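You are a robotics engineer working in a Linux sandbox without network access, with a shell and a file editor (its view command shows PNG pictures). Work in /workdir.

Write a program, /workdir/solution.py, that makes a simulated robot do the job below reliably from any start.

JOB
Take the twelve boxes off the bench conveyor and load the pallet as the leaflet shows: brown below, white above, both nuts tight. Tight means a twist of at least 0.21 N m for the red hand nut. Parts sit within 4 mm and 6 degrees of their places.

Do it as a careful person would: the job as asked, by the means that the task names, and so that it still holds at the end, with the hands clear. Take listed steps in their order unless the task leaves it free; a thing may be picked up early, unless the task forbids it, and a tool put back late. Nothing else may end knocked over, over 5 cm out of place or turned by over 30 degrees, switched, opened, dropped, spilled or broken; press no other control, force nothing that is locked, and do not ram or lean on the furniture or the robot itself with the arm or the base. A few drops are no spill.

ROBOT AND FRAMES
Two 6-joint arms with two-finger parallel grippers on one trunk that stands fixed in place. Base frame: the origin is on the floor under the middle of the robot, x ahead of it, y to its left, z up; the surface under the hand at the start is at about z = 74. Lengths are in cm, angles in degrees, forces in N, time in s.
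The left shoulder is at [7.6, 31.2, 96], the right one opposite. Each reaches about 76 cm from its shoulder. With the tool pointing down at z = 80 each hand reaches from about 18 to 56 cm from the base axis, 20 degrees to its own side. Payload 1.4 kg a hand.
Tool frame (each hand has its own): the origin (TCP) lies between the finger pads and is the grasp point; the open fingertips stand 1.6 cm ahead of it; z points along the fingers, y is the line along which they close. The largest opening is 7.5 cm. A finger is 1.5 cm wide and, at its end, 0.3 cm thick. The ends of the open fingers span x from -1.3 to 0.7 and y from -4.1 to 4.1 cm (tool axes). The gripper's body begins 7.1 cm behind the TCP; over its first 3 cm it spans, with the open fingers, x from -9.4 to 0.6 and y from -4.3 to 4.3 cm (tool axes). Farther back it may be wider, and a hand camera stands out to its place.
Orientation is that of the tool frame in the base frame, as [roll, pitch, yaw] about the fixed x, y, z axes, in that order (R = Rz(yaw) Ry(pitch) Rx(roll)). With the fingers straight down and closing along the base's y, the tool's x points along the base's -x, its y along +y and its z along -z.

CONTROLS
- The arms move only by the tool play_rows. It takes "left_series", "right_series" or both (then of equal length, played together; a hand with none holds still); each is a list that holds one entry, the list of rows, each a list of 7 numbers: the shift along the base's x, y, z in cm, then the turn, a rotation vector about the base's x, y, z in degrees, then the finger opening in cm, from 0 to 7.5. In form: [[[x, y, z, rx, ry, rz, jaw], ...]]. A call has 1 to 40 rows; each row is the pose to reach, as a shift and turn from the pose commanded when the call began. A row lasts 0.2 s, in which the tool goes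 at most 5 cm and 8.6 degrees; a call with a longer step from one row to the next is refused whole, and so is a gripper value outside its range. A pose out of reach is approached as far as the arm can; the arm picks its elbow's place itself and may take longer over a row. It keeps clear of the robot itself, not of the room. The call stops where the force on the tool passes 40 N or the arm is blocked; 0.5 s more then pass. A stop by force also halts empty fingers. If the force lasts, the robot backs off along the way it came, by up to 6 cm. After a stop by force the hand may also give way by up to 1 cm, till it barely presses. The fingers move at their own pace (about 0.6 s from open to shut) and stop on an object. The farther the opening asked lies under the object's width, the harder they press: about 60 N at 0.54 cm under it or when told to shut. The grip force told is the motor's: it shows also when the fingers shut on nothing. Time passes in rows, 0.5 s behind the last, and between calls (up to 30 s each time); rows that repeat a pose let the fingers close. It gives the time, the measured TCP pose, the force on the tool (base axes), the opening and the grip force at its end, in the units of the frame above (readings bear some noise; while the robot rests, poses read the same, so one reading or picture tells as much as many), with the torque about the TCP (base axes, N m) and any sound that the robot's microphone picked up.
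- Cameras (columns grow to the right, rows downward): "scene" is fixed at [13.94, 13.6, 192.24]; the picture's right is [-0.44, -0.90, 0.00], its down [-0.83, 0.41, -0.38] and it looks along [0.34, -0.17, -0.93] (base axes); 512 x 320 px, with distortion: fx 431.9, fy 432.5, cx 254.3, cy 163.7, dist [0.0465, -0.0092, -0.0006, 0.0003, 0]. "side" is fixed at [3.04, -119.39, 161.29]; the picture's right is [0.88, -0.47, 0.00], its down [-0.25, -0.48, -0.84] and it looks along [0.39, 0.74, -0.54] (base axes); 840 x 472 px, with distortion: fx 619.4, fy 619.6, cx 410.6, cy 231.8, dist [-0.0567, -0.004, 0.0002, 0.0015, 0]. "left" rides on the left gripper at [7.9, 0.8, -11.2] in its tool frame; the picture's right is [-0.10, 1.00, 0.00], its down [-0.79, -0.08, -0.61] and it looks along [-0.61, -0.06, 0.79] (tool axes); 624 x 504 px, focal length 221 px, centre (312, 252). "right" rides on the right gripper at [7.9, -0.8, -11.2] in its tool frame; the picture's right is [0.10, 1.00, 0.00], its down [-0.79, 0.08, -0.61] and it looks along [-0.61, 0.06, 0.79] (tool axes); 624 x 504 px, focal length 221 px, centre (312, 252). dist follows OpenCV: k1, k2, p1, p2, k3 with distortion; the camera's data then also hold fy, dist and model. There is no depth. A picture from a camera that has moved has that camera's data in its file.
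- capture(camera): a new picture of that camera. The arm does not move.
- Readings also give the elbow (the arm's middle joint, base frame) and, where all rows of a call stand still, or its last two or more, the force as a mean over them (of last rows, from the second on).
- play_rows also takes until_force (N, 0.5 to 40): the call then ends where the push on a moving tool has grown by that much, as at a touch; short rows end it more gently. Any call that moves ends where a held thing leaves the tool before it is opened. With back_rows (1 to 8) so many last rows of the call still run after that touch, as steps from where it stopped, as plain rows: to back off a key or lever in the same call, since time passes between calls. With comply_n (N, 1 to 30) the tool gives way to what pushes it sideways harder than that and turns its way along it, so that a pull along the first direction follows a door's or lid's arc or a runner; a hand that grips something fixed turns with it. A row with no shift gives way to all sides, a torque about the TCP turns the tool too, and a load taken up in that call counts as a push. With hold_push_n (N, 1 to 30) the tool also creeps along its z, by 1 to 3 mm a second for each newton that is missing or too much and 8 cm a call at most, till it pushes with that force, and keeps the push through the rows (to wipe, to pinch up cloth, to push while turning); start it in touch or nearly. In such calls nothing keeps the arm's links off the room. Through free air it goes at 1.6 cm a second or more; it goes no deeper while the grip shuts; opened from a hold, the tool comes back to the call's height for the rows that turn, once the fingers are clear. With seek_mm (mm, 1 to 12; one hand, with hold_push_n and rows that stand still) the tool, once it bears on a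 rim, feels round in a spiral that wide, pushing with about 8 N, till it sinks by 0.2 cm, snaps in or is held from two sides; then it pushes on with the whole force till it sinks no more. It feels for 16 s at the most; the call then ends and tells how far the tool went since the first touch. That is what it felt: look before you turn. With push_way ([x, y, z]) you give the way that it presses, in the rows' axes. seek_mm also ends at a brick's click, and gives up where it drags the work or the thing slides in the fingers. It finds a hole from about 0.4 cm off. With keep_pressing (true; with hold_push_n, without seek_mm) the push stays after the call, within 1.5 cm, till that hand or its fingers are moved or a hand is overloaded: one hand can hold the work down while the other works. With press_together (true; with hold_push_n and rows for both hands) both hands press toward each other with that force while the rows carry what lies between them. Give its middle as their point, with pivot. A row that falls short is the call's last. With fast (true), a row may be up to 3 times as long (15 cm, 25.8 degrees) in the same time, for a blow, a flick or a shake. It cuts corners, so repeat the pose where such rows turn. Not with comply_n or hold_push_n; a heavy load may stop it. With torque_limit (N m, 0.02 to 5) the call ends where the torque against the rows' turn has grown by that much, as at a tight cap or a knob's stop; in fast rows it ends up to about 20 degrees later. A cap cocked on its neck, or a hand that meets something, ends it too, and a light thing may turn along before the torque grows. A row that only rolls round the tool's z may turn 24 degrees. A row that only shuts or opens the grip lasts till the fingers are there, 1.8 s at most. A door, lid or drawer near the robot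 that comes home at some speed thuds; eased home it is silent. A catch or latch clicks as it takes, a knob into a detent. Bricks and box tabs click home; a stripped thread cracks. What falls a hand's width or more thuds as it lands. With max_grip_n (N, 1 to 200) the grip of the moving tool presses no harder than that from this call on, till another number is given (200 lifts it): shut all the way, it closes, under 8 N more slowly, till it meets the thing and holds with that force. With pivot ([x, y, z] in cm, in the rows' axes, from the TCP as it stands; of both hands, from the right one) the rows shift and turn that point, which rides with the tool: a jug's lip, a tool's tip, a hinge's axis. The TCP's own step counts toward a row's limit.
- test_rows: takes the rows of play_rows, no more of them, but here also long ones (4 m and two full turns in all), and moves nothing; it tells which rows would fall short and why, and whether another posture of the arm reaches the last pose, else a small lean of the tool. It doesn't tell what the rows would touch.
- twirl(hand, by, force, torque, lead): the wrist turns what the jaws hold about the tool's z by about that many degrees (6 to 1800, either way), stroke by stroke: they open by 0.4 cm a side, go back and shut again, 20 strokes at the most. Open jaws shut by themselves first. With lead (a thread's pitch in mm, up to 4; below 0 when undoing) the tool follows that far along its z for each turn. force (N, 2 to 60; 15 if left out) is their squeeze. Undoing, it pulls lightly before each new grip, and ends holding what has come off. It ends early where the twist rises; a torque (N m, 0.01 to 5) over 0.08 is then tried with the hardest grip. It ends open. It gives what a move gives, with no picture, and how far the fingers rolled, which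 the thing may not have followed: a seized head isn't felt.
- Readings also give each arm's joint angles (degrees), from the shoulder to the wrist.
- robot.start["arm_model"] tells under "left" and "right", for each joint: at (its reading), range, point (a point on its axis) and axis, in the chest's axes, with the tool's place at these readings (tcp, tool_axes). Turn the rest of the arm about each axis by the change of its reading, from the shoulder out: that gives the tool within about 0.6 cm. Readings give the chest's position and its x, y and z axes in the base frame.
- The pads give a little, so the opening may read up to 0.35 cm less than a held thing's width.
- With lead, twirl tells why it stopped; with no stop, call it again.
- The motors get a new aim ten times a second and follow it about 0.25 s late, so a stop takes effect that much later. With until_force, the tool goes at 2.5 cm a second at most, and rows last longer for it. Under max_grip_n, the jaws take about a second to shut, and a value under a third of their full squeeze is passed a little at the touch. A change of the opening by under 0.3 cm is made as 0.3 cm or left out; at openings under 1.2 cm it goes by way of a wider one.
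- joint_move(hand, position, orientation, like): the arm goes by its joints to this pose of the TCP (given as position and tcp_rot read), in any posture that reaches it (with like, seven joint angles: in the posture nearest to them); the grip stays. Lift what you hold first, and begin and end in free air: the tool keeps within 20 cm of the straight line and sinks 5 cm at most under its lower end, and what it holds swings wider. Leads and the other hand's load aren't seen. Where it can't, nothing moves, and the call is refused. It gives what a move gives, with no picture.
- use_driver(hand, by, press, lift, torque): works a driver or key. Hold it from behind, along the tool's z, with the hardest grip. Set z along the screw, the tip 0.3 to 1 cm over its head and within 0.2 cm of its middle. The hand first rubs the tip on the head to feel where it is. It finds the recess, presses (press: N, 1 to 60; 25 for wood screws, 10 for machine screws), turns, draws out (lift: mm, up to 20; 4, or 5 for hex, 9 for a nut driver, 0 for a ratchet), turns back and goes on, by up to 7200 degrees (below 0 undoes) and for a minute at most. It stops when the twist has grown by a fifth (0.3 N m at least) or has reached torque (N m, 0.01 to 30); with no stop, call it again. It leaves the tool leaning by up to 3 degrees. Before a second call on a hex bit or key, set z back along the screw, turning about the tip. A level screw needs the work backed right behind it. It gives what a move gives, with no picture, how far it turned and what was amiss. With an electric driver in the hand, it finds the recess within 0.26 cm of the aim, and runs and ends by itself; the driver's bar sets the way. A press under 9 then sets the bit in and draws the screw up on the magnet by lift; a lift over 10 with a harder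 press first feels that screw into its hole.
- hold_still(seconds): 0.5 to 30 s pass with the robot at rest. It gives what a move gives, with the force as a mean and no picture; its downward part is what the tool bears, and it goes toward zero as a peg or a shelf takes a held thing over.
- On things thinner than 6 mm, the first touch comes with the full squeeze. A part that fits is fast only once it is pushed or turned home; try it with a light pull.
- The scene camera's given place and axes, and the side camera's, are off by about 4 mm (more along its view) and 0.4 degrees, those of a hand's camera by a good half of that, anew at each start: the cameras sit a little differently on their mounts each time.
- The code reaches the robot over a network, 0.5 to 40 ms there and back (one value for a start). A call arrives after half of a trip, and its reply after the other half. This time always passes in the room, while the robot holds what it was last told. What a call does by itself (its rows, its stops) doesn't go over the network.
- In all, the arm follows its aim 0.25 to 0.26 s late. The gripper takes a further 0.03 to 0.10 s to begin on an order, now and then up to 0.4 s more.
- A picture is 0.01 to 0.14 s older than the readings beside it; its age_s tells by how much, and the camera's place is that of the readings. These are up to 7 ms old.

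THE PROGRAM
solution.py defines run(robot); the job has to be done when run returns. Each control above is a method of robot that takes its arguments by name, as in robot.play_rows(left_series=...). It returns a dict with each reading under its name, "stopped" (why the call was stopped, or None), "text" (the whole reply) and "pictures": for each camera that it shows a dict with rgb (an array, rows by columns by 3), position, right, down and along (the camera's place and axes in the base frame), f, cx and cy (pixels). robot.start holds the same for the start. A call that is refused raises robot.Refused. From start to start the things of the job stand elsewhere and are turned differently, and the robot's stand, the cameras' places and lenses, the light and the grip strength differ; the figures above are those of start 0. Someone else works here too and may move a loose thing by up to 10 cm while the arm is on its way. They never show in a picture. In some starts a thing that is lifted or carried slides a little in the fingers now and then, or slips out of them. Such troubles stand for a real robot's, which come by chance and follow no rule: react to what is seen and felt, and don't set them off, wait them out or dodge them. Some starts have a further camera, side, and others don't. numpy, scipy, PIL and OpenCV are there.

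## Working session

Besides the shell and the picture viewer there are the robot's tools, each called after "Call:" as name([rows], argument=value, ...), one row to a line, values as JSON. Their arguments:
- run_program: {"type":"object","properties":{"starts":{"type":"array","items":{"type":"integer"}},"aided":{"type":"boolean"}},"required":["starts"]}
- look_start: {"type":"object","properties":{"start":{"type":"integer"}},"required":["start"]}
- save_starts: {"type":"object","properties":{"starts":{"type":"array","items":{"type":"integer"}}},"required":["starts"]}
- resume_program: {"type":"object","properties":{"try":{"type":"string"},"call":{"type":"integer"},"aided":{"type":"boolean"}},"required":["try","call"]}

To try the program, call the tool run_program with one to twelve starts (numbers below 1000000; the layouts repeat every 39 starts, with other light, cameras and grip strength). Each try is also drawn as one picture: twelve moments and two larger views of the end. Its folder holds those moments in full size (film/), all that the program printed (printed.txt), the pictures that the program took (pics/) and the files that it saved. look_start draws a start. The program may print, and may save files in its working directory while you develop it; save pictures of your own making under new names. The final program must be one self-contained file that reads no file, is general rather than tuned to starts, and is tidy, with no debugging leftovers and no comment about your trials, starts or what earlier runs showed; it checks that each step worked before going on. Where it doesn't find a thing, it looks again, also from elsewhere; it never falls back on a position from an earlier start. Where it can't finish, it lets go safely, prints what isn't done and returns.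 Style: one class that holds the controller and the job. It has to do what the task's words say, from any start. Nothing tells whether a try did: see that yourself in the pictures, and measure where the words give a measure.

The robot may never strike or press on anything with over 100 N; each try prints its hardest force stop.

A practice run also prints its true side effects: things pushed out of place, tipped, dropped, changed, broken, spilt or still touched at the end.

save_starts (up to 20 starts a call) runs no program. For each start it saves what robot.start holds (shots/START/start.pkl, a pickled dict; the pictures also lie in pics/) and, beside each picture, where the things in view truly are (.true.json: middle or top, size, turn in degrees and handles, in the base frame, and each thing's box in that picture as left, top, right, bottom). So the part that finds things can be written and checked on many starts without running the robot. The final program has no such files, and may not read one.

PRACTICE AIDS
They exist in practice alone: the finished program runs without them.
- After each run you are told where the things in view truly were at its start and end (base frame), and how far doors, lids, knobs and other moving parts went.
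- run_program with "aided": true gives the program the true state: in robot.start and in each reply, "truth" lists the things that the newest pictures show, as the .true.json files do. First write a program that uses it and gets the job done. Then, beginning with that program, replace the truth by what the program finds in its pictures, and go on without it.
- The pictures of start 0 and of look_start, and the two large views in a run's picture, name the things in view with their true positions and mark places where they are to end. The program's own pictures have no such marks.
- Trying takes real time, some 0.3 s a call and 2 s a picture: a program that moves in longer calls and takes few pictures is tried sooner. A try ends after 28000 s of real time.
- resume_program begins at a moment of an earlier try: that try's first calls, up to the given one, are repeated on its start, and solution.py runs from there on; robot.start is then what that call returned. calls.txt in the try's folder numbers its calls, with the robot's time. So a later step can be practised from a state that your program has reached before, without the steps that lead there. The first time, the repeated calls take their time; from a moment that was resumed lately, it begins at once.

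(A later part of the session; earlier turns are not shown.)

```bash
cd /workdir/src; cat p6_plan.py p7_hands.py
```

```text
    # ---- planning grips

    def grips(self, name, T):
        """Ways to grip a part in the pose T: tool poses in its frame, with their widths and costs."""
        kind, options = kind_of(name), {}
        size = np.array(HANDLE.get(kind, SIZE[kind]))
        floor = SOLIDS[kind][0][5] if kind in HANDLE else 0
        upright = (T @ CUBE_TURNS)[:, 2, 2]
        for frame in CUBE_TURNS[upright > upright.max() - 1e-6]:
            length, width, height = size @ np.abs(frame[:3, :3])
            if width > (2 if kind in HANDLE else 6):
                continue
            for yaw, along, tilt, depth in product(np.arange(0, 90, 7.5 if kind == "nut" else 90),
                                                   (0, -1.2, 1.2, -2.4, 2.4, -3.5, 3.5), TILTS, (0.9, 1.7)):
                lowest = floor + 0.3 + 0.82 * np.cos(np.radians(tilt)) + 0.78 * abs(np.sin(np.radians(tilt)))
                level = max(height - depth, lowest)
                if abs(along) <= max(0, length / 2 - 1.5):
                    cost = (tilt / 25) ** 2 + (along / (0.8 if kind in HANDLE else 1.8)) ** 2 + 3 * (1.7 - depth)
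                    options[frame.tobytes(), yaw, along, tilt, level] = (
                        frame, yaw, along, level - height / 2, tilt, width, 1.7 - depth, cost)
        frame, yaw, along, level, tilt, width, shallow, cost = map(np.array, zip(*options.values()))
        pinch = shift(z=size[2] / 2) @ frame @ spin(z=yaw) @ shift(along, 0, level)
        return Record(tools=pinch @ spin(y=tilt) @ DOWN @ shift(z=-PINCH), width=width, shallow=shallow, cost=cost)

    def stances(self, hand, tools, raised, width, solids):
        """Cost of working at each tool pose, coming from the raised one, and the best opening there."""
        joints, effort = self.reach_for(hand, np.stack([tools, raised]))
        cost, opening = np.full(len(tools), np.inf), np.zeros(len(tools))
        for size, slack in product(np.unique(width), (0.6, 1.3, 2.2)):
            k = np.flatnonzero(np.isfinite(effort.sum(0)) & (width == size))
            if len(k) and size + slack <= FULL_OPENING:
                gap = clearance(*self.arm_spheres(hand, joints[:, k], size + slack), solids).min(0)
                total = effort[:, k].mean(0) + 12 * np.exp(-gap / 0.3) + 8 * np.exp(-slack / 0.6)
                better = (total < cost[k]) & (gap > (-0.7 if self.load(hand) else -0.3))
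                cost[k[better]], opening[k[better]] = total[better], size + slack
        for T in self.balked:
            cost += 4 * (norm((tools - T)[:, :3] * (2.5, 2.5, 2.5, 0.15), axis=(1, 2)) < 1)
        return cost, opening

    def pick_costs(self, hand, name, grips, T, without=()):
        """For each grip: the cost of taking the part from the pose T, and the best pitch and opening.

        A pitched tool reaches farther; the part rights itself between the fingers as they close.
        """
        kind, rows = kind_of(name), []
        solids = self.solids([name, *without], [(kind, T)] if kind in HANDLE else [])
        most, *rates = PITCHING[kind]
        for pitch in PITCHES[np.abs(PITCHES) <= most]:
            higher, deeper, wider = np.multiply(rates, abs(np.radians(pitch)))
            tools = shift(z=higher) @ backed(pitched(T @ grips.tools, pitch), -deeper)
            cost, opening = self.stances(hand, tools, backed(tools, HOVER), grips.width + wider, solids)
            cost += (pitch / 7) ** 2 * (1 + grips.shallow) + 2 * (pitch != 0)
            rows.append((cost, opening, inverse(T) @ tools))
        cost, opening, approach = map(np.array, zip(*rows))
        best = cost.argmin(0), np.arange(cost.shape[1])
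        return cost[best] + grips.cost, approach[best], opening[best]

    def place_costs(self, hand, name, grips, seat):
        """For each grip: the cost of putting the part in a seat, and the best turn of it and opening."""
        turns, extra = symmetries(kind_of(name)), 0
        if name in BOXES:    # it may go in leaning a little, lower edge first
            lean = np.repeat((0, -4, 4, -8, 8, -12, 12), len(turns))
            turns = shift(z=np.radians(np.abs(lean)) * BOX[1] / 2) @ spin(x=lean) @ np.tile(turns, (7, 1, 1))
            extra = (np.abs(lean) + (lean / 3) ** 2)[:, None]
        T, solids = self.world(seat.parent) @ seat.local, self.solids([name])
        tools = (T @ turns[:, None] @ grips.tools).reshape(-1, 4, 4)
        raised = shift(z=0 if self.parent[name] == hand else seat.entry + 1.5) @ tools
        cost, opening = self.stances(hand, tools, raised, np.tile(grips.width, len(turns)), solids)
        if name in POSTS:    # it is better if the camera sees the foot go in
            sight = np.linspace(T[:3, 3] + (0, 0, seat.entry + 1), carry(tools, CAMERA_PLACE[None])[:, 0], 12, axis=1)
            cost += 4 * (clearance(sight, 0, solids) < 0.2)
        cost = cost.reshape(len(turns), -1) + extra
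        best = cost.argmin(0), np.arange(cost.shape[1])
        return cost[best], turns[best[0]], opening.reshape(cost.shape)[best]

    def best_move(self, name, seat, T=None, without=()):
        """The easiest way for one hand to take a part (from the pose T, if given) to a seat."""
        T = self.world(name) if T is None else T
        grips, moves = self.grips(name, T), []
        for hand in SIDE:
            cost, approach, opening = self.pick_costs(hand, name, grips, T, without)
            k = np.flatnonzero(np.isfinite(cost))
            if seat and len(k):
                cost[k] += self.place_costs(hand, name, Record(tools=grips.tools[k], width=grips.width[k]), seat)[0]
            k = cost.argmin()
            moves.append(Record(cost=cost[k], hand=hand, name=name, seat=seat, grip=grips.tools[k],
                                width=grips.width[k], approach=approach[k], opening=opening[k]))
        return cheapest(moves)

    def on_bench(self, points):
        """For each set of points, whether it lies well within the bench's edges."""
        from_middle = carry(inverse(self.world("bench")), points)[..., :2]
        return (np.abs(from_middle) < np.divide(BENCH_SIZE, 2) - 1.5).all((1, 2))

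    def free_spots(self, name, attitude, keep_clear=()):
        """Poses on the bench or the belt where a part could be set down, with the same side up as in attitude."""
        hull, attitude = hull_points(kind_of(name)), pose(levelled(attitude)[:3, :3])
        attitude = spin(z=-heading(attitude[:3, int(abs(attitude[2, 0]) > 0.5)])) @ attitude
        points = carry(attitude, hull)
        attitude = shift(*-points.mean(0)[:2], -points[:, 2].min()) @ attitude
        x, y, yaw = self.random.uniform(-0.5, 0.5, (3, 4000)) * np.c_[[*BENCH_SIZE, 360]]
        u, v, turn = np.transpose(list(product(np.arange(-16.5, 10, 1.5), (-6.1, 6.1), (-90, 90))))
        lanes = shift(u, v, BELT) @ spin(z=turn)
        spots = np.vstack([self.world("bench") @ shift(x, y) @ spin(z=yaw), self.world("conveyor") @ lanes]) @ attitude
        spots = spots[self.on_bench(carry(spots, hull))]
        points = carry(spots, hull)
        free = clearance(points + (0, 0, 1.2), 0, self.solids([name])) > 0.8
        return spots[free & (clearance(points, 0, self.solids([name, "bench", "conveyor"], keep_clear)) > 1.5)]

    def move_aside(self, name, seat=None, keep_clear=(), attitude=None):
        """The easiest move of a part to a free spot, from which it can go on to the seat."""
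        T = self.world(name)
        attitude = T if attitude is None else attitude
        first, second = self.grips(name, T), self.grips(name, attitude)
        spots, coming, going = self.free_spots(name, attitude, keep_clear), [], []
        for hand in SIDE:
            come, go = (self.reach_for(hand, shift(z=HOVER) @ spots[:, None] @ g.tools)[1] for g in (first, second))
            coming.append((come + self.pick_costs(hand, name, first, T)[0]).min(1))
            going.append((go + second.cost + (self.place_costs(hand, name, second, seat)[0] if seat else 0)).min(1))
        bound, best = np.min(coming, 0) + np.min(going, 0), Record(cost=np.inf)
        for _ in range(12):
            if bound.min(initial=np.inf) + 2 >= best.cost:
                break
            spot = spots[bound.argmin()]
            move = self.best_move(name, Record(parent=None, local=spot, entry=0))
            if move.cost < best.cost:
                move.cost += self.best_move(name, seat, spot).cost
                best = cheapest([best, move])
            bound[norm(spots[:, :3, 3] - spot[:3, 3], axis=1) < 1.4] = np.inf
        return best

    def halfway(self, name, seat):
        """The best first of several moves to a seat. A box that lies on its side is first stood on an end."""
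        T, stages, moves = self.world(name), [(np.eye(4), seat, 1)], []
        if (T @ symmetries(kind_of(name)))[:, 2, 2].max() < 0.7:
            stages.append((T, None, 5))
            if name in BOXES and abs(T[2, 0]) < 0.7:
                stages += [(spin(y=turn), None, 3) for turn in (-90, 90)]
        for attitude, goal, detours in stages:
            moves.append(self.move_aside(name, goal, attitude=attitude))
            moves[-1].cost += detours * DETOUR
        return cheapest(moves)

    def best_drag(self, name):
        """The easiest way to draw a part, with shut fingertips pressed on its top, to where it can be gripped."""
        T, kind, drags = self.world(name), kind_of(name), [Record(cost=np.inf)]
        size = np.array(HANDLE.get(kind, SIZE[kind]))
        top = (T @ shift(z=size[2] / 2))[:3, 3] + (0, 0, 0.5 / (np.abs(T[2, :3]) / size).max())
        yaw, lean, roll = self.random.uniform(0, (360, 65, 360), (800, 3)).T
        attitudes = spin(z=yaw) @ spin(y=lean) @ spin(z=roll) @ FINGERTIPS_DOWN
        ways = np.vstack([circle(0, 0, length, 0) for length in (3, 7)])
        gaps = clearance(carry(pose(p=np.linspace(0, ways, 5) + (0, 0, 0.8)) @ T, hull_points(kind)), 0,
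                         self.solids([name]))
        for way in ways[(gaps.min(0) > gaps[0].clip(max=0.2) - 0.2) & self.on_bench(top + ways[:, None])]:
            tools, goal = pose(p=top - size.min() / 4 * way / norm(way)) @ attitudes, pose(p=way) @ T
            afterwards = self.best_move(name, None, goal).cost + norm(way) + 2 * DETOUR
            for hand in SIDE if np.isfinite(afterwards) else ():
                cost = afterwards + (lean / 25) ** 2
                for step in (np.eye(4), pose(p=way)):
                    solids = self.solids([name], [(kind, shift(z=-1) @ step @ T)])
                    cost += self.stances(hand, step @ tools, backed(step @ tools, HOVER), 0 * lean, solids)[0]
                drags.append(Record(cost=cost.min(), hand=hand, name=name, seat=Record(parent=None, local=goal),
                                    grip=None, approach=inverse(T) @ tools[cost.argmin()], opening=0))
        return cheapest(drags)

    def next_move(self, names, seat):
        """What to do next to get one of these parts into a seat: go there, go halfway, make room, or drag it."""
        best = cheapest([self.best_move(name, seat) for name in names])
        if best.cost < DETOUR + 10:
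            return best
        pick = cheapest([self.best_move(name, None) for name in names])
        if pick.cost + DETOUR < best.cost:
            best = cheapest([best, self.halfway(pick.name, seat)])
        loose = [other for other in self.parts if other in BOXES + POSTS + NUTS and self.parent[other] is None]
        for name, other in product(names, loose):
            T = self.world(name)
            if other != name and pick.cost > DETOUR and norm(self.world(other)[:3, 3] - T[:3, 3]) < 14:
                if self.best_move(name, None, without=[other]).cost + DETOUR / 2 < pick.cost:
                    around = [(kind_of(name), shift(x) @ T) for x in (-9, -6, -3, 0)]
                    clearing = self.move_aside(other, keep_clear=around)
                    if np.isfinite(clearing.cost):
                        return clearing
        if best.cost > 5 * DETOUR:
            best = cheapest([best, self.best_drag(pick.name)])
        if np.isinf(best.cost):
            self.doubtful += names
            raise RuntimeError(f"no arm can bring {names[0]} to its place")
        return best

    # ---- finding things

    def overview(self):
        """A picture from above with the arms away."""
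        for hand in SIDE:
            self.park(hand)
        return self.snap("scene")

    def lookouts(self, hand):
        return carry(self.world("bench") @ inverse(shift(*FURNITURE["bench"])), np.array(LOOKOUTS[hand]))

    def search_views(self):
        """Pictures to search in: from above, then from one lookout after another."""
        yield self.overview()
        for hand in SIDE:
            for point in self.lookouts(hand):
                with suppress(RuntimeError):
                    view = self.peer_at(point, [hand])
                    yield self.snap("scene")
                    yield view

    def find(self, names):
        """Find those of these parts that have not been seen yet."""
        views = self.search_views()
        while missing := [name for name in names if name not in self.parts]:
            view = next(views, None)
            say('  seek', missing) if 1 < len(missing) < 17 else None  # DEV
            if view is None:
                raise RuntimeError("not found: " + ", ".join(missing))
            self.discover(view, missing)

    def recover(self, name, overview):
        """Find out where a part has got to. It counts as found when pictures from three sides agree."""
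        last, close_ups = self.world(name), []
        beneath = np.r_[last[:2, 3], self.ground(last[None, :2, 3], [name])]
        for number, spot in enumerate([beneath] * 3 + [point for hand in SIDE for point in self.lookouts(hand)]):
            with suppress(RuntimeError):
                view = self.peer_at(self.middle(name) if name in self.parts else spot, unlike=close_ups)
                self.put(f"close-up {len(close_ups) % 3}", self.world(view.frame), np.repeat((0.05, 0.1), 3), "rack")
                view.frame = f"close-up {len(close_ups) % 3}"
                close_ups.append(view)
            outcome = self.search([overview] + close_ups[-3:], name, last)
            say('  SEARCH', name, len(close_ups), np.array(outcome.fits), self.middle(name), self.world(name)[:3, 2], 'moved', norm(difference(last, self.world(name))[:3]))  # DEV
            self.doubt(name, np.array(SET_DOWN) / 2)
            if sum(fit > FAIR for fit in outcome.fits) >= 3 - number // 4:
                return
            if outcome.fit < POOR and len(outcome.fits) > 1:
                self.put(name, last, STRAYED)
                self.parts.remove(name)
        raise RuntimeError(f"{name} is not to be found")

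    def examine(self, *names):
        """Take a close look at these parts, and make sure where they are."""
        self.confirm(self.peer_at(np.mean([self.middle(name) for name in names], 0)), *names)

    def take_stock(self):
        """Check from above that the loose parts are where the model has them, and find those in doubt."""
        overview = self.overview()
        fits = self.track(overview).fits
        self.doubtful = [name for name in MOVABLE if name in self.doubtful or name not in self.parts
                         or fits.get(name, GOOD) < FAIR and name not in self.stowed]
        say('  STOCK', {n: round(fits.get(n, -1), 2) for n in self.doubtful})  # DEV
        while self.doubtful:
            self.recover(self.doubtful[0], overview)
            del self.doubtful[0]

    def look(self, hand):
        """Correct the model by a picture of a hand's camera. If little fits, the arm may be far off its readings."""
        view, before, best = self.snap(hand), self.remembered(), Record(support=-np.inf)
        for share in (0, 0.3, 0.6):
            self.recall(before)
            self.doubt(hand + " base", share * np.repeat((1.6, 0), 3))
            self.doubt((hand, "offset"), share * np.array(JOINT_ERRORS["offset"]))
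            verdict = self.track(view)
            support = sum(sorted((+verdict.support).values())[:-1])    # one part alone may just have been moved
            if support > 1.5 * best.support + 10:
                view.verdict, best = verdict, Record(support=support, memory=self.remembered())
            say('  REALIGN', share, verdict.overall, support, view.verdict is verdict) if share or verdict.overall < 0.42 else None  # DEV
            if view.verdict.overall > (FAIR + CLEAR) / 2:
                break
        in_place = [fit > FAIR for name, fit in view.verdict.fits.items()
                    if self.parent[name] in (None, "rack") and name not in self.doubtful]
        if len(in_place) >= 3 and np.mean(in_place) < 0.5 and view.verdict.overall < FAIR:
            self.recall(before)
            raise RuntimeError(f"the {hand} camera does not see what it should")
        self.recall(best.memory)
        return view

    def check_grip(self, view, name):
        """Find out from a picture whether a held part has slid in the fingers. Tells how well it fits."""
        hand, fit = self.parent[name], view.verdict.fits.get(name, GOOD)
        if name in POSTS:    # only its ends show how it is turned, so even a good fit proves little
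            slides = spin(y=(-24, -16, -8, 8, 16, 24))
        elif fit < CLEAR:
            slides = moved(spin(y=np.linspace(-24, 24, 13)), self.random.normal(size=(13, 6)) * SLID)
        else:
            return fit
        poses = self.world(hand) @ shift(z=PINCH) @ slides @ shift(z=-PINCH) @ self.local[name]
        was = self.local[name]  # DEV
        fit = max(fit, self.best_fit([view], name, [(T, SLID) for T in poses], 3 if name in POSTS else 8).fit)
        say('  REGRIP', name, fit, difference(was, self.local[name])) if was is not self.local[name] else None  # DEV
        return fit

    def confirm(self, view, *names):
        """Make sure by a hand camera's picture where these parts are."""
        say('  look', {n: np.round([view.fit.get(n, [0])[0], view.verdict.fits.get(n, -1)], 2).tolist() for n in names}, 'bad', [n for n, f in view.verdict.fits.items() if f < FAIR])  # DEV
        for name in names:
            fit, held = view.verdict.fits.get(name, GOOD), self.parent[name] in SIDE
            needed = POOR / 2 if held else POOR if name in self.parent.values() else FAIR
            if held:
                fit = self.check_grip(view, name)
            elif fit < CLEAR and needed == FAIR:
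                T = self.world(name)  # DEV
                poses = self.world(name) @ shift(*np.transpose(NEAR_MISSES))
                refit = self.best_fit([view], name, [(T, FOUND) for T in poses], 8).fit
                say('  REFIT', name, refit, difference(T, self.world(name)))  # DEV
                fit = refit if refit > CLEAR else fit
            if fit < needed / 2 ** self.misses[name]:    # what keeps turning up again is just hard to see
                self.misses[name] += 1
                self.doubtful.append(name)
                raise RuntimeError(f"{name} is not where it was")

    # ---- picking and placing

    def close_on(self, hand, name, width, force):
        """Shut the fingers, wait till they press steadily, and make sure that they have met something."""
        reply = self.play(hand, self.posture(hand), jaw=0, hold=2, max_grip_n=force)
        for _ in range(8):
            before = self.opening[hand]
            if reply[hand + "_gripper_force"] > 20 and before < width + 0.03:
                break
            reply = self.robot.hold_still(seconds=0.6)
            self.take_reply(reply, [])
            if reply[hand + "_gripper_force"] > 15 and self.opening[hand] > before - 0.03:
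                break
        say('  closed', self.opening[hand], reply[hand + "_gripper_force"])  # DEV
        if self.opening[hand] < width - 0.6:
            raise RuntimeError(f"the fingers missed {name}")

    def let_go(self, hand, opening):
        """Ease off, open the fingers and draw them clear."""
        self.glide(hand, self.world(hand), free=False)
        self.trim[hand] = self.trim[hand].clip(-0.3, 0.3)
        self.glide(hand, self.world(hand), jaw=opening, hold=1, free=False)
        name = self.load(hand)
        if name:
            self.put(name, self.world(name), SET_DOWN)
        self.glide(hand, backed(self.world(hand), HOVER), pace=1.2, hold=1)

    def come_over(self, hand, name, approach, opening):
        """Hover over a part and look. Tells whether the part lies as it did when the approach was planned."""
        self.park(OTHER[hand])
        planned = self.world(name) @ approach
        self.travel(hand, backed(planned, HOVER), opening)
        self.doubt(name, JOSTLED)
        self.confirm(self.look(hand), name)
        return norm(difference(planned, self.world(name) @ approach) * (1, 1, 1, 0.15, 0.15, 0.15)) < 1

    def reach_down(self, hand, target):
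        """Lower the hovering hand, and make sure that nothing was in its way."""
        self.glide(hand, backed(target, HOVER - 0.5), target)
        say('  at grip', difference(target, self.world(hand)))  # DEV
        if norm(difference(target, self.world(hand))[:3]) > 0.3:
            self.glide(hand, target)
        if norm(difference(target, self.world(hand))[:3]) > 0.7:
            raise RuntimeError(f"something is in the way of the {hand} fingers")

    def pick(self, move):
        """Take up the part over which the hand hovers, and see how it sits in the fingers."""
        hand, name = move.hand, move.name
        self.taken_from = self.world(name)
        self.taken_at = target = self.taken_from @ move.approach
        self.reach_down(hand, target)
        self.close_on(hand, name, move.width, GRIP_FORCE[kind_of(name)])
        as_it_stood = inverse(self.world(hand)) @ self.world(name)
        # Closing squares the part with the fingers and centres it between them.
        miss = difference(np.eye(4), inverse(target) @ self.world(hand)) * (1, 0, 1, 0, 1, 0)
        self.put(name, self.world(hand) @ inverse(move.grip @ moved(np.eye(4), miss)), IN_GRIP, hand)
        self.glide(hand, backed(target, HOVER), hold=1)
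        if self.opening[hand] > move.width + 0.3:
            self.put(name, self.world(hand) @ as_it_stood, STRAYED, hand)
        was = self.local[name]  # DEV
        self.check_grip(self.look(hand), name)
        say('  lifted', self.opening[hand], 'in hand', difference(was, self.local[name]), 'trim', self.trim[hand])  # DEV

    def place(self, hand, name, seat):
        held = Record(tools=inverse(self.local[name])[None], width=np.array([self.opening[hand]]))
        (cost,), (turn,), (opening,) = self.place_costs(hand, name, held, seat)
        if np.isinf(cost):
            raise RuntimeError(f"{name} cannot be placed as it is held")
        say('  place', cost, difference(np.eye(4), turn), opening)  # DEV

        def aim(height, ahead=0):
            tool = self.world(seat.parent) @ shift(z=height) @ seat.local @ turn @ inverse(self.local[name])
            outward = (tool[:3, 3] - SHOULDER[hand]) * (1, 1, 0)
            return pose(p=ahead * np.cross(tool[:3, 1], (0, 0, 1)) - CREEP * outward / norm(outward)) @ tool

        def offset():
            return difference(self.world(seat.parent) @ seat.local @ turn, self.world(name))

        self.travel(hand, aim(seat.entry + 1.5))
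        for attempt, ahead in enumerate((0, 0, 0.3, -0.3, 0, 0.55, -0.55)):    # the camera judges distance worst
            # Below this height it is in. A box that hangs askew in the fingers reads a little high.
            level = max(seat.entry - 0.4, min(0.17 + 0.15 * attempt, 0.5)) if seat.parent else np.inf
            self.doubt(name, np.array(SLID) / 2)
            was = self.local[name]  # DEV
            if seat.parent:
                self.confirm(self.look(hand), name, "pallet")
            else:
                self.check_grip(self.look(hand), name)
            say('  hover', offset(), 'slid', difference(was, self.local[name]))  # DEV
            if seat.entry:
                self.settle(hand, aim(seat.entry + 0.6, ahead), 0.25 if name in BOXES else 0.15)
                say('  settled', offset())  # DEV
            pressed = aim(seat.entry - 1, ahead)
            self.glide(hand, pressed, pace=0.5, free=False)
            say('  down', offset())  # DEV
            if offset()[2] > level:
                angles = np.arange(14) + self.random.uniform(0, 7)
                radii = np.r_[np.linspace(0.15, 0.5, 13), 0]
                self.glide(hand, *shift(radii * np.cos(angles), radii * np.sin(angles)) @ pressed, free=False)
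                say('  wiggled', offset())  # DEV
            if offset()[2] < level:
                break
            self.glide(hand, aim(seat.entry + 0.8), hold=1)
            self.doubt(seat.parent, JOSTLED)
        else:
            raise RuntimeError(f"{name} does not go in")
        if seat.entry > POCKET_DEPTH:
            self.glide(hand, aim(-1), free=False)
            say('  home', offset())  # DEV
        self.let_go(hand, opening)
        if seat.parent:
            self.doubt(seat.parent, JOSTLED)
        self.put(name, self.world(seat.parent) @ seat.local, SET_DOWN, seat.parent)
        self.confirm(self.look(hand), name)

    def sits(self, name, seat):
        """Whether a part is seen to be in a seat."""
        T = self.world(name)
        off = difference(nearest(self.world(seat.parent) @ seat.local @ symmetries(kind_of(name)), T), T)
        self.off = off if norm(off[:3]) < 3 else getattr(self, 'off', None)  # DEV
        if name in NUTS:
            return norm(off[:2]) < 0.6 and -THREAD_RUN - 0.5 < off[2] < 0.5 and norm(off[3:5]) < 12
        return norm(off[:2]) < 0.36 and -0.5 < off[2] < 0.25 and norm(off[3:]) < 5

    # ---- getting out of trouble

    def drag(self, move):
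        """Press on the part over which the hand hovers, draw it along, and see where it has got to."""
        start, end = np.array([self.world(move.name), move.seat.local]) @ move.approach
        way = difference(start, end)
        beyond = moved(end, 1.5 * way / norm(way))    # the soft wrist trails
        self.doubtful.append(move.name)
        self.reach_down(move.hand, shift(z=0.6) @ start)
        self.glide(move.hand, *shift(z=-0.6) @ (start, beyond), pace=0.5, free=False)
        say('  dragged', difference(end, self.world(move.hand)), NOW['reply'][move.hand + '_wrist_force'])  # DEV
        self.let_go(move.hand, 0)
        self.take_stock()

    def put_down(self, hand):
        """Set what a hand holds on a free spot nearby, or back where it was taken from."""
        name = self.load(hand)
        back = self.taken_from @ symmetries(kind_of(name))
        tools = np.vstack([back, self.free_spots(name, self.world(name))]) @ inverse(self.local[name])
        cost, openings = self.stances(hand, tools, shift(z=HOVER) @ tools, np.full(len(tools), self.opening[hand]),
                                      self.solids([name]))
        cost[:len(back)] += 0 if kind_of(name) in HANDLE else DETOUR
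        k = (cost + norm(tools[:, :3, 3] - self.world(hand)[:3, 3], axis=1) / 5).argmin()
        tool, opening = (tools[k], openings[k]) if np.isfinite(cost[k]) else (self.taken_at, self.opening[hand] + 1)
        self.travel(hand, shift(z=HOVER) @ tool)
        self.glide(hand, shift(z=-1) @ tool, pace=0.5, free=False)
        self.let_go(hand, opening)
        self.doubtful.append(name)

    def withdraw(self, hand):
        """Get a hand out of whatever it was doing, empty it and park it."""
        self.trim[hand] = np.zeros(6)
        if self.load(hand) and self.opening[hand] < EMPTY:
            self.forget(self.load(hand))
        if not self.load(hand) and not self.jaw[hand]:
            self.let_go(hand, self.opening[hand] + 1)
        for _ in range(4):
            if self.gaps(hand, self.posture(hand), self.opening[hand], self.solids([hand])) < 2:
                with suppress(RuntimeError):
                    self.glide(hand, shift(z=3) @ self.world(hand))
        if self.load(hand):
            self.put_down(hand)
        self.park(hand)

    def stand_clear(self):
        self.take_reply(self.robot.hold_still(seconds=1), [])
        for hand in SIDE:
            if not self.parked(hand):
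                self.withdraw(hand)
```

```bash
cd /workdir/src; cat p5_move.py p8_pallet.py p8a_nuts.py p9_job.py
```

```text
    # ---- moving

    def reach_for(self, hand, tools):
        """Postures for true tool poses, and their strain. A pose has to be in reach both truly and as it is read."""
        joints, plain = (backward(hand, inverse(self.world(frame)) @ tools) for frame in (hand + " base", "trunk"))
        return joints, np.maximum(strain(plain), strain(joints - self.error[hand, "offset"]))

    def nearly(self, hand, tool):
        """The posture for a tool pose; if need be, with the tool leant a little about the fingertips."""
        for lean in range(13):
            x, y = lean * circle(0, 0, 1, 0)[:12 if lean else 1, :2].T
            tips = moved(tool @ shift(z=FINGER[0][0]), np.c_[np.zeros((len(x), 3)), x, y, 0 * x])
            joints, effort = self.reach_for(hand, tips @ shift(z=-FINGER[0][0]))
            if np.isfinite(effort.min()):
                return joints[effort.argmin()]
        raise RuntimeError(f"a pose is out of the {hand} arm's reach")

    def tool_at(self, hand, joints):
        return self.world(hand + " base") @ forward(hand, joints)

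    def arm_spheres(self, hand, joints, opening):
        base, spheres = self.world(hand + " base"), gripper_spheres(hand, opening)
        tool, links = arm_links(hand, joints)
        middles = np.concatenate([carry(base @ tool, spheres[:, :3]), carry(base, links)], -2)
        return middles, np.r_[spheres[:, 3], np.full(links.shape[-2], 5)]

    def gaps(self, hand, joints, opening, solids):
        """Clearance of the arm, and of what it holds, in each posture."""
        gaps, name = clearance(*self.arm_spheres(hand, joints, opening), solids), self.load(hand)
        if name:
            hull = carry(self.tool_at(hand, joints) @ self.local[name], hull_points(kind_of(name)))
            gaps = np.minimum(gaps, clearance(hull, 0, solids))
        return gaps

    def route(self, hand, goal, opening):
        """Postures on a short and roomy way to a tool pose, and the clearance at each. Loads are kept low."""
        def length(a, b):
            return norm((a - b) * (0.9, 0.8, 0.6, 0.4, 0.3, 0.22), axis=-1)

        def toll(gap):
            return 1 + 60 * np.exp(-gap.clip(-2) / 0.7)

        def height_toll(joints):
            height = forward(hand, joints)[:, 2, 3] - forward(hand, ends)[:, 2, 3].max()
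            return bool(self.load(hand)) * height.clip(0) / 5

        solids = self.solids(without=[hand])
        ends = np.array([self.posture(hand), self.nearly(hand, goal)])
        for count in (40, 200):
            # Waypoints: above each end, above the direct way, and on it with the whole arm raised.
            shares = vector(0, 1, self.random.uniform(-0.2, 1.2, count).clip(0, 1))
            direct = ends[0] + shares[..., None] * (ends[1] - ends[0])
            rise = self.random.uniform(1.3, 4.2, (count, 1, 1)) ** 2
            away = rise * self.random.normal((0, 0, 1), (0.3, 0.3, 0), (count, 3, 3))
            away[:3] = vector(0, 0, [[3], [7], [12]])
            above, effort = self.reach_for(hand, pose(p=away) @ self.tool_at(hand, direct))
            raised = direct[:, 2] + self.random.uniform((-6, -40, -20, -20, -8, -8), (6, 0, 25, 10, 8, 8), (count, 6))
            usable = np.isfinite(self.reach_for(hand, self.tool_at(hand, raised))[1] + strain(raised))
            nodes = np.vstack([ends, above[np.isfinite(effort)], raised[usable]])
            room = self.gaps(hand, nodes, opening, solids)
            tolls, rates, stretches = toll(room), 0.6 + toll(room) / 6 + height_toll(nodes) / 2, {}
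            cost = length(nodes[:, None], nodes) * (rates[:, None] + rates) + tolls[:, None] + tolls
            cost[0, 1] = 1e-3
            while True:    # stretches are only examined once they lie on the cheapest way
                previous, way = dijkstra(cost, indices=0, return_predecessors=True)[1], [1]
                while way[0]:
                    way.insert(0, previous[way[0]])
                legs = list(zip(way, way[1:]))
                if all(leg in stretches for leg in legs):
                    break
                for a, b in set(legs) - set(stretches):
                    path = np.linspace(nodes[a], nodes[b], int(length(nodes[a], nodes[b]) / 1.3) + 3)
                    stretches[a, b] = np.c_[path, self.gaps(hand, path, opening, solids)][1:]
                    rate = np.mean(toll(stretches[a, b][:, 6]) + height_toll(path[1:]))
                    cost[a, b] = 4 + length(nodes[a], nodes[b]) * rate
            path = np.vstack([np.r_[ends[0], room[0]]] + [stretches[leg] for leg in legs])
            if path[:, 6].min() > min(room[0], room[1], 0.8) - 0.3:
                return path[:, :6], path[:, 6]
        raise RuntimeError(f"the {hand} arm has no clear way")

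    def play(self, hand, postures, jaw=None, hold=0, **options):
        """Take the arm through true postures, a row each, allowing for joint errors and friction."""
        if jaw is not None:
            self.jaw[hand] = min(jaw, FULL_OPENING)
        postures = np.reshape(postures, (-1, 6))
        lead = FRICTION_LAG * np.tanh(np.diff(postures, axis=0, prepend=[self.posture(hand)]) / 0.2)
        rows = [self.command[hand]]
        for aim in forward(hand, postures - self.joint_error(hand, postures) + self.trim[hand] + lead):
            step = difference(rows[-1], aim)
            count = int(max(norm(step[:3]) / 4.9, norm(step[3:]) / 8.4)) + 1
            rows += list(moved(rows[-1], np.linspace(0, step, count + 1)[1:]))
        rows = np.array(rows[1:] + rows[-1:] * hold)
        for chunk in np.array_split(rows, (len(rows) + 39) // 40):
            series = np.c_[difference(self.command[hand], chunk), np.full(len(chunk), self.jaw[hand])]
            reply = self.robot.play_rows(**{hand + "_series": [series.tolist()]}, **options)
            self.take_reply(reply, [hand])
            stopped = reply["stopped"] or "out of reach" * ("out of reach" in reply["text"])
            self.command[hand] = self.reading[hand] if stopped else chunk[-1]
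            if stopped:
                raise RuntimeError(f"the {hand} arm was stopped: {stopped}")
            if self.load(hand) and self.opening[hand] < EMPTY:
                raise RuntimeError(f"{self.load(hand)} has slipped out")
        return reply

    def retrim(self, hand, wanted):
        """Learn from where the free arm has come to rest; small misses are mostly chance."""
        miss = (wanted - self.posture(hand)).clip(-3, 3)
        trim = self.trim[hand] + miss * (0.3 + 0.6 * np.abs(miss).clip(0, 1))
        self.trim[hand] = trim.clip(-TRIM_LIMIT, TRIM_LIMIT)

    def travel(self, hand, goal, jaw=None):
        """Go to a tool pose round whatever is in the way; slowly where there is little room."""
        path, gaps = self.route(hand, goal, max(self.opening[hand], jaw or 0))
        tools = forward(hand, path)
        steps = difference(tools[:-1], tools[1:])
        steps = np.maximum(norm(steps[:, :3], axis=1), 0.56 * norm(steps[:, 3:], axis=1)) + 1e-6
        done = np.cumsum(steps) - steps / 2
        speed = np.minimum((1 + 0.8 * gaps[1:]).clip(1, 4.5), np.sqrt(0.5 + 2.5 * np.minimum(done, steps.sum() - done)))
        clock = np.r_[0, np.cumsum(steps / speed)]
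        ticks = np.linspace(0, clock[-1], int(clock[-1]) + 2)[1:]
        self.play(hand, np.column_stack([np.interp(ticks, clock, joint) for joint in path.T]), jaw, hold=1)
        self.retrim(hand, path[-1])

    def glide(self, hand, *goals, pace=1.0, free=True, **options):
        """Go through tool poses in straight lines, pace cm a row; free means that nothing is touched."""
        tools = [self.world(hand)]
        for goal in goals:
            step = difference(tools[-1], goal)
            count = int(max(norm(step[:3]), 0.2 * norm(step[3:])) / pace) + 1
            tools += list(moved(tools[-1], np.linspace(0, step, count + 1)[1:]))
        path = [self.nearly(hand, tool) for tool in tools[1:]]
        reply = self.play(hand, path, **options)
        if free:
            self.retrim(hand, path[-1])
        return reply

    def settle(self, hand, goal, tolerance, pace=1.0):
        """Glide to a tool pose and correct until the hand is that close to it."""
        for _ in range(5):
            self.glide(hand, goal, pace=pace)
            if norm(difference(self.world(hand), goal)[:3] * (1, 1, 0.6)) < tolerance:
                break

    def parked(self, hand):
        return np.abs(self.posture(hand) - REST[hand]).max() < 10

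    def park(self, hand):
        """Put an arm beside the trunk. A move by joints makes its commanded pose known again."""
        if not self.parked(hand):
            self.travel(hand, self.tool_at(hand, REST[hand]))
            angles = Rotation.from_matrix(self.command[hand][:3, :3]).as_euler("xyz", degrees=True)
            self.take_reply(self.robot.joint_move(hand=hand, position=self.command[hand][:3, 3].tolist(),
                                                  orientation=angles.tolist()), [hand])
            self.trim[hand] = np.zeros(6)

    def peer_at(self, point, hands=SIDE, unlike=()):
        """Take a picture of a point, from a side that an arm finds easy and that some earlier pictures lack."""
        options = []
        for hand in hands:
            aside, slant, distance = self.random.uniform((-70, 20, 25), (70, 60, 40), (600, 3)).T
            eyes = pose(p=point) @ spin(z=heading(point - SHOULDER[hand]) + aside) @ spin(y=-slant) @ shift(z=distance)
            tools, solids = eyes @ spin(y=CAMERA_SLANT) @ DOWN @ pose(p=-CAMERA_PLACE), self.solids()
            joints, cost = self.reach_for(hand, tools)
            usable = np.flatnonzero(np.isfinite(cost))
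            if len(usable):
                cost[usable[self.gaps(hand, joints[usable], FULL_OPENING, solids) < 4]] = np.inf
            cost += slant / 15 + distance / 4
            for view in unlike:
                cost += 12 * np.exp(-(norm(eyes[:, :3, 3] - view.eye[:3, 3], axis=1) / 20) ** 2)
            options.append(Record(cost=cost.min(), hand=hand, tool=tools[cost.argmin()]))
        best = cheapest(options)
        if np.isinf(best.cost):
            raise RuntimeError("no camera can be brought there")
        self.park(OTHER[best.hand])
        self.travel(best.hand, best.tool, FULL_OPENING)
        return self.look(best.hand)


    # ---- shifting the pallet

    def haul(self, holds, costs, width, motion):
        """Slide the pallet. holds are tool poses on it; the fingers pinch a width there, or else push."""
        T, others, options = self.world("pallet"), self.solids(["pallet"]), []
        ends, overshot = (moved(T, share * motion) @ holds for share in (1, 1 + 1.5 / norm(motion[:3]).clip(1)))
        for hand in SIDE:
            cost, opening = self.stances(hand, T @ holds, backed(T @ holds, HOVER), width + 0 * costs, self.solids())
            cost += costs + self.stances(hand, ends, overshot, width + 0 * costs, others)[0]
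            options.append((cost.min(), hand, holds[cost.argmin()], opening[cost.argmin()]))
        cost, hand, hold, opening = min(options)
        say('HAUL', hand, motion, 'cost', cost, hold[:3, 3], hold[:3, 2], hold[:3, 1], opening)  # DEV
        if np.isinf(cost):
            raise RuntimeError("no arm can get at the pallet")
        if not self.come_over(hand, "pallet", hold, opening if width else 0):
            return
        T = self.world("pallet")
        self.reach_down(hand, T @ hold)
        if width:
            self.close_on(hand, "pallet", width, GRIP_FORCE["pallet"])
        self.doubt("pallet", HAULED)
        relief = 0
        for share in np.linspace(0.1, 1.2, 12).clip(0, 1):    # each step makes up for what the joints gave
            before = self.world(hand)
            reply = self.glide(hand, shift(z=relief) @ moved(T, share * motion) @ hold, pace=2)
            if not width:    # a pushing arm sags, and would press the pallet onto the bench
                relief = np.clip(0.15 * reply[hand + "_wrist_force"][2], 0, 0.9)
            self.local["pallet"] = shift(*difference(before, self.world(hand))[:2]) @ self.local["pallet"]
            say('  haul', share, difference(moved(T, share * motion) @ hold, self.world(hand)), reply[hand + '_wrist_force'], self.opening[hand])  # DEV
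        self.trim[hand] = np.zeros(6)
        self.let_go(hand, opening)
        self.take_stock()
        say('  hauled', difference(T, self.world("pallet")))  # DEV

    def draw_up_pallet(self):
        """Draw the empty pallet up by a corner socket, if its far side is hard to reach."""
        holds = np.array([shift(*socket, DECK + 0.7) @ spin(z=yaw) @ spin(x=pitch) @ spin(y=tilt) @ FINGERTIPS_DOWN
                          for socket, yaw, pitch, tilt in product(SOCKETS, (0, 180), range(-36, 37, 4), (-8, 0, 8))])
        motions = np.array([(-x, 0, 0, 0, 0, turn) for x in np.arange(0, 14, 0.5) for turn in (0, -4, 4, -9, 9)])
        for _ in range(6):
            T = self.world("pallet")
            goals = moved(T, motions)
            gaps = clearance(carry(goals, hull_points("pallet")), 0, self.solids(["pallet", "bench"] + NUTS))
            sockets = carry(inverse(self.world("trunk")) @ goals, np.c_[SOCKETS, np.zeros(4)])
            beyond = sockets[..., 0].max(1) - EASY_REACH
            askew = np.interp(np.abs(difference(self.home, goals)[:, 5]), (10, 23, 40), (0, 1, 40))
            cost = beyond.clip(0) + askew + np.abs(motions) @ np.full(6, 0.15) + 1.2 * motions.any(1)
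            k = np.where(gaps >= min(gaps[0], 1.5), cost, np.inf).argmin()
            if k == 0:
                return
            lane = [("pallet", shift(0, y) @ P) for P in (T, shift(-3) @ goals[k]) for y in (-2, 2)]
            in_the_way = [name for name in NUTS
                          if clearance(self.world(name)[None, :3, 3], NUT[0] / 2, self.solids(self.parts, lane)) < 0.5]
            if in_the_way:
                self.carry_out(self.move_aside(in_the_way[0], keep_clear=lane))
            else:
                self.haul(holds, 40 * (1 + holds[:, 2, 2]), 2.6, motions[k])

    def push_back_pallet(self):
        """Push the loaded pallet back to where it stood, low down on its front."""
        spots = [(-9, 0, 1.2)] + [(-8.4, y, 4.2) for y in (-5, -2.4, 2.4, 5)]    # a runner; the boxes, above the rack
        holds = np.array([spin(z=side) @ shift(*spot) @ spin(z=yaw) @ spin(y=-lean) @ spin(z=roll) @ FINGERTIPS_DOWN
                          for side, spot, yaw, lean, roll in
                          product((-90, 90), spots, range(-30, 31, 15), range(30, 61, 5), (-90, -70, 70, 90))])
        tips = (holds @ shift(z=FINGER[0][0]))[:, :3, 3]
        for _ in range(6):
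            T = self.world("pallet")
            way = difference(T, self.home)
            distance = norm(way[:2])
            if distance < 3.8 or way[0] < 0.7 * distance:
                return
            # A push off the middle turns it back as well.
            lever = np.cross(tips @ T[:3, :3].T, way[:3])[:, 2] / distance
            costs = 1.5 * np.abs(lever - np.clip(way[5] / 3, -5, 5)) - 12 * holds[:, 2, 2]
            self.haul(holds, costs, 0, way * (1, 1, 0, 0, 0, 0) * min(distance + 1, 8) / distance)
        raise RuntimeError("the pallet does not slide back")

    # ---- tightening

    def best_stroke(self, name, seat):
        """The easiest way to turn a nut: the hand, and its poses along one stroke in the pallet's frame."""
        strokes, yaws = [], -np.arange(0, 360, 7.5)
        for hand, tilt in product(SIDE, range(-40, 1, 4)):
            holds = seat.local @ spin(z=yaws) @ shift(z=1.45 - tilt / 120) @ spin(y=tilt) @ DOWN @ shift(z=-PINCH)
            tools = self.world("pallet") @ holds
            cost, _ = self.stances(hand, tools, shift(z=1) @ tools, np.full(len(yaws), NUT[0]), self.solids([name]))
            for first, count in product(range(len(yaws)), (6, 12, 18, 24)):
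                k = (first + np.arange(count + 1)) % len(yaws)
                strokes.append(Record(cost=cost[k].max() + 120 / count + (tilt / 14) ** 2, hand=hand, holds=holds[k]))
        stroke = cheapest(strokes)
        say('STROKE', name, stroke.hand, stroke.cost, len(stroke.holds), stroke.holds[0, :3, 2])  # DEV
        if np.isinf(stroke.cost):
            raise RuntimeError(f"no arm can turn {name}")
        return stroke

    def turn_once(self, hand, name, tools, snug):
        """Grip a nut, turn it through the tool poses or till it is tight, and go back. Tells angle and twist."""
        self.close_on(hand, name, NUT[0], FULL_GRIP)
        done = twist = 0
        while done < len(tools) - 1 and twist < TIGHT:
            ahead = tools[done + 1:done + (2 if snug or twist > SNUG else 5)]
            reply = self.glide(hand, *shift(z=-0.2) @ ahead, pace=2, free=False)
            done += len(ahead)
            lag = difference(tools[done], self.world(hand))[5]
            twist = (WRIST_STIFFNESS * lag + reply[hand + "_torque"][2]) / 2
            say('  turn', done, difference(tools[done], self.world(hand)), np.array(reply[hand + "_torque"]), twist, self.opening[hand])  # DEV
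        self.glide(hand, self.world(hand), jaw=NUT[0] + 2.2, hold=1, free=False)
        self.glide(hand, *tools[done::-1], pace=2, hold=1)
        return abs(difference(tools[0], tools[1])[5]) * done, twist

    def tighten(self, rod):
        """Run the nut on a rod down and tighten it. It is done when a fresh grip at once meets that twist again."""
        def off_seat(nut):
            return (inverse(self.world("pallet") @ seat.local) @ self.world(nut))[:3, 3]

        seat = Record(parent="pallet", local=shift(*rod, NUT_LEVEL))
        name = min(NUTS, key=lambda nut: norm(off_seat(nut)))
        stroke = self.best_stroke(name, seat)
        hand, turned, angle, twists = stroke.hand, 0, 0, [0]
        self.come_over(hand, "pallet", stroke.holds[0], NUT[0] + 2.2)
        self.reach_down(hand, self.world("pallet") @ stroke.holds[0])
        while min(twists[-2:]) < TIGHT or angle > 50:
            if turned > 9 * 360:
                raise RuntimeError(f"{name} does not get tight")
            angle, twist = self.turn_once(hand, name, self.world("pallet") @ stroke.holds, twists[-1] > SNUG)
            turned += angle
            twists.append(twist)
            self.doubt(name, (0.02, 0.02, angle / 1500, 0.5, 0.5, 0))
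            if turned % 360 < angle or twist >= TIGHT:
                self.confirm(self.look(hand), "pallet")
                say('  height', turned, off_seat(name))  # DEV
        self.glide(hand, backed(self.world(hand), HOVER), hold=1)
        if off_seat(name)[2] > 0.7 * THREAD_RUN:
            raise RuntimeError(f"{name} sticks above the lid")
        print(f"{name} holds a twist of {twists[-1]:.2f} N m")

    # ---- the job

    def survey(self):
        """Find everything on the bench, and learn the arms' errors from pictures of it."""
        if "rack" not in self.parts:
            self.put("bench", shift(50, 0, BENCH_TOP + ROD_TOP + 1), 0.1)    # stay above whatever may stand there
            for hand in SIDE:
                self.park(hand)
            self.put("bench", shift(54, -18, BENCH_TOP), 0.1)    # only a background, till the rack tells its place
            self.find(["rack"])
        self.find(MOVABLE)
        for hand in SIDE:
            for point in self.lookouts(hand)[:2]:
                self.peer_at(point, [hand])
        view = self.overview()
        drawing = self.draw(view)
        loose = np.append(np.isin(self.parts, MOVABLE), False)[drawing.owner][drawing.ids[::2, ::2]]
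        self.home, self.backdrop = self.world("pallet"), view.rgb * (view.clear & ~loose)[..., None]

    def seats(self, parent, places, height, entry):
        """Seats on the pallet or the plate, the farthest first. entry is the height at which their guides begin."""
        T = self.world(parent)
        return [Record(parent=parent, local=shift(*place, height), entry=entry)
                for place in sorted(places, key=lambda place: -(T[:2, :2] @ place) @ (1, 0.1))]

    def carry_out(self, move):
        """Make a planned move, unless a closer look shows that the part lies otherwise."""
        if np.isinf(move.cost):
            raise RuntimeError("a part is in the way and cannot be moved")
        say('MOVE', move.hand, move.name, self.world(move.name)[:2, 3], '->', move.seat.parent, move.seat.local[:2, 3], 'cost', move.cost, 'grip', move.approach[:3, 3], move.approach[:3, 2], 'pitch', 'DRAG' if move.grip is None else norm(difference(move.grip, move.approach)[3:]), 'open', move.opening)  # DEV
        if self.come_over(move.hand, move.name, move.approach, move.opening) and not self.sits(move.name, move.seat):
            if move.grip is None:
                self.drag(move)
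            else:
                self.pick(move)
                self.place(move.hand, move.name, move.seat)
            say('  sits', self.sits(move.name, move.seat), self.off)  # DEV

    def stow(self, names, *where):
        """Carry out a step of the leaflet: bring these parts into their seats, and look them over."""
        checked = False
        for _ in range(3 * len(names) + 6):
            seats = self.seats(*where)
            sitting = np.array([[self.sits(name, seat) for seat in seats] for name in names])
            loose = [name for name, row in zip(names, sitting) if not row.any()]
            if loose:
                urgent = [name for name in loose if self.astray(name)]
                self.carry_out(self.next_move(urgent or loose, seats[sitting.any(0).argmin()]))
            elif not checked:
                for name in names:
                    self.put(name, self.world(name), SET_DOWN, seats[0].parent)
                self.examine(*names)
            else:
                self.stowed += names
                return
            checked = not loose
        raise RuntimeError(f"a {kind_of(names[0])} part does not stay in its seat")

    def astray(self, name):
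        """Whether a part lies on the pallet or on the bench, where loading others would wall it in."""
        points = carry(inverse(self.world("pallet")) @ self.world(name), hull_points(kind_of(name)))
        on_pallet = (np.abs(points[:, :2]) < np.array(SIZE["pallet"][:2]) / 2).all(1).any()
        return on_pallet or points[:, 2].mean() < BELT + 0.5

    def persist(self, step, *arguments):
        """Carry out a step. After trouble, stand clear, look at everything and go on. Tells whether it worked."""
        for attempt in range(12):
            try:
                if attempt:
                    self.stand_clear()
                if attempt and self.home is not None:
                    self.take_stock()
                step(*arguments)
                return True
            except (RuntimeError, ValueError, self.robot.Refused) as trouble:
                print("Trouble:", trouble)
                self.balked += [self.world(hand) for hand in SIDE if not self.parked(hand)]
        return False

    def steps(self):
        return [("survey the bench", self.survey),
                ("bring the pallet within reach", self.draw_up_pallet),
                ("load the brown boxes", self.stow, BOXES[:6], "pallet", POCKETS, DECK, POCKET_DEPTH),
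                ("lay the plate on", self.stow, ["plate"], "pallet", [(0, 0)], PLATE_LEVEL, ROD_TOP - PLATE_LEVEL),
                ("load the white boxes", self.stow, BOXES[6:], "plate", POCKETS, SIZE["plate"][2], POCKET_DEPTH),
                ("set the corner posts", self.stow, POSTS, "pallet", SOCKETS, DECK, SOCKET_DEPTH),
                ("lay the lid on", self.stow, ["lid"], "pallet", [(0, 0)], LID_LEVEL, ROD_TOP - LID_LEVEL),
                ("put the nuts on", self.stow, NUTS, "pallet", RODS, NUT_LEVEL + THREAD_RUN, NUT[2] - THREAD_RUN),
                ("tighten the first nut", self.tighten, RODS[0]),
                ("tighten the second nut", self.tighten, RODS[1]),
                ("put the pallet back", self.push_back_pallet),
                ("clear the hands", self.stand_clear)]

    def work(self, steps):
        while steps and self.persist(*steps[0][1:]):
            say('DONE', steps[0][0])  # DEV
            del steps[0]
        if steps:
            print("Not done:", "; ".join(step[0] for step in steps))
            for _ in range(3):
                with suppress(RuntimeError, ValueError, self.robot.Refused):
                    self.stand_clear()


def run(robot):
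    loader = PalletLoader(robot)
    loader.work(loader.steps())
```

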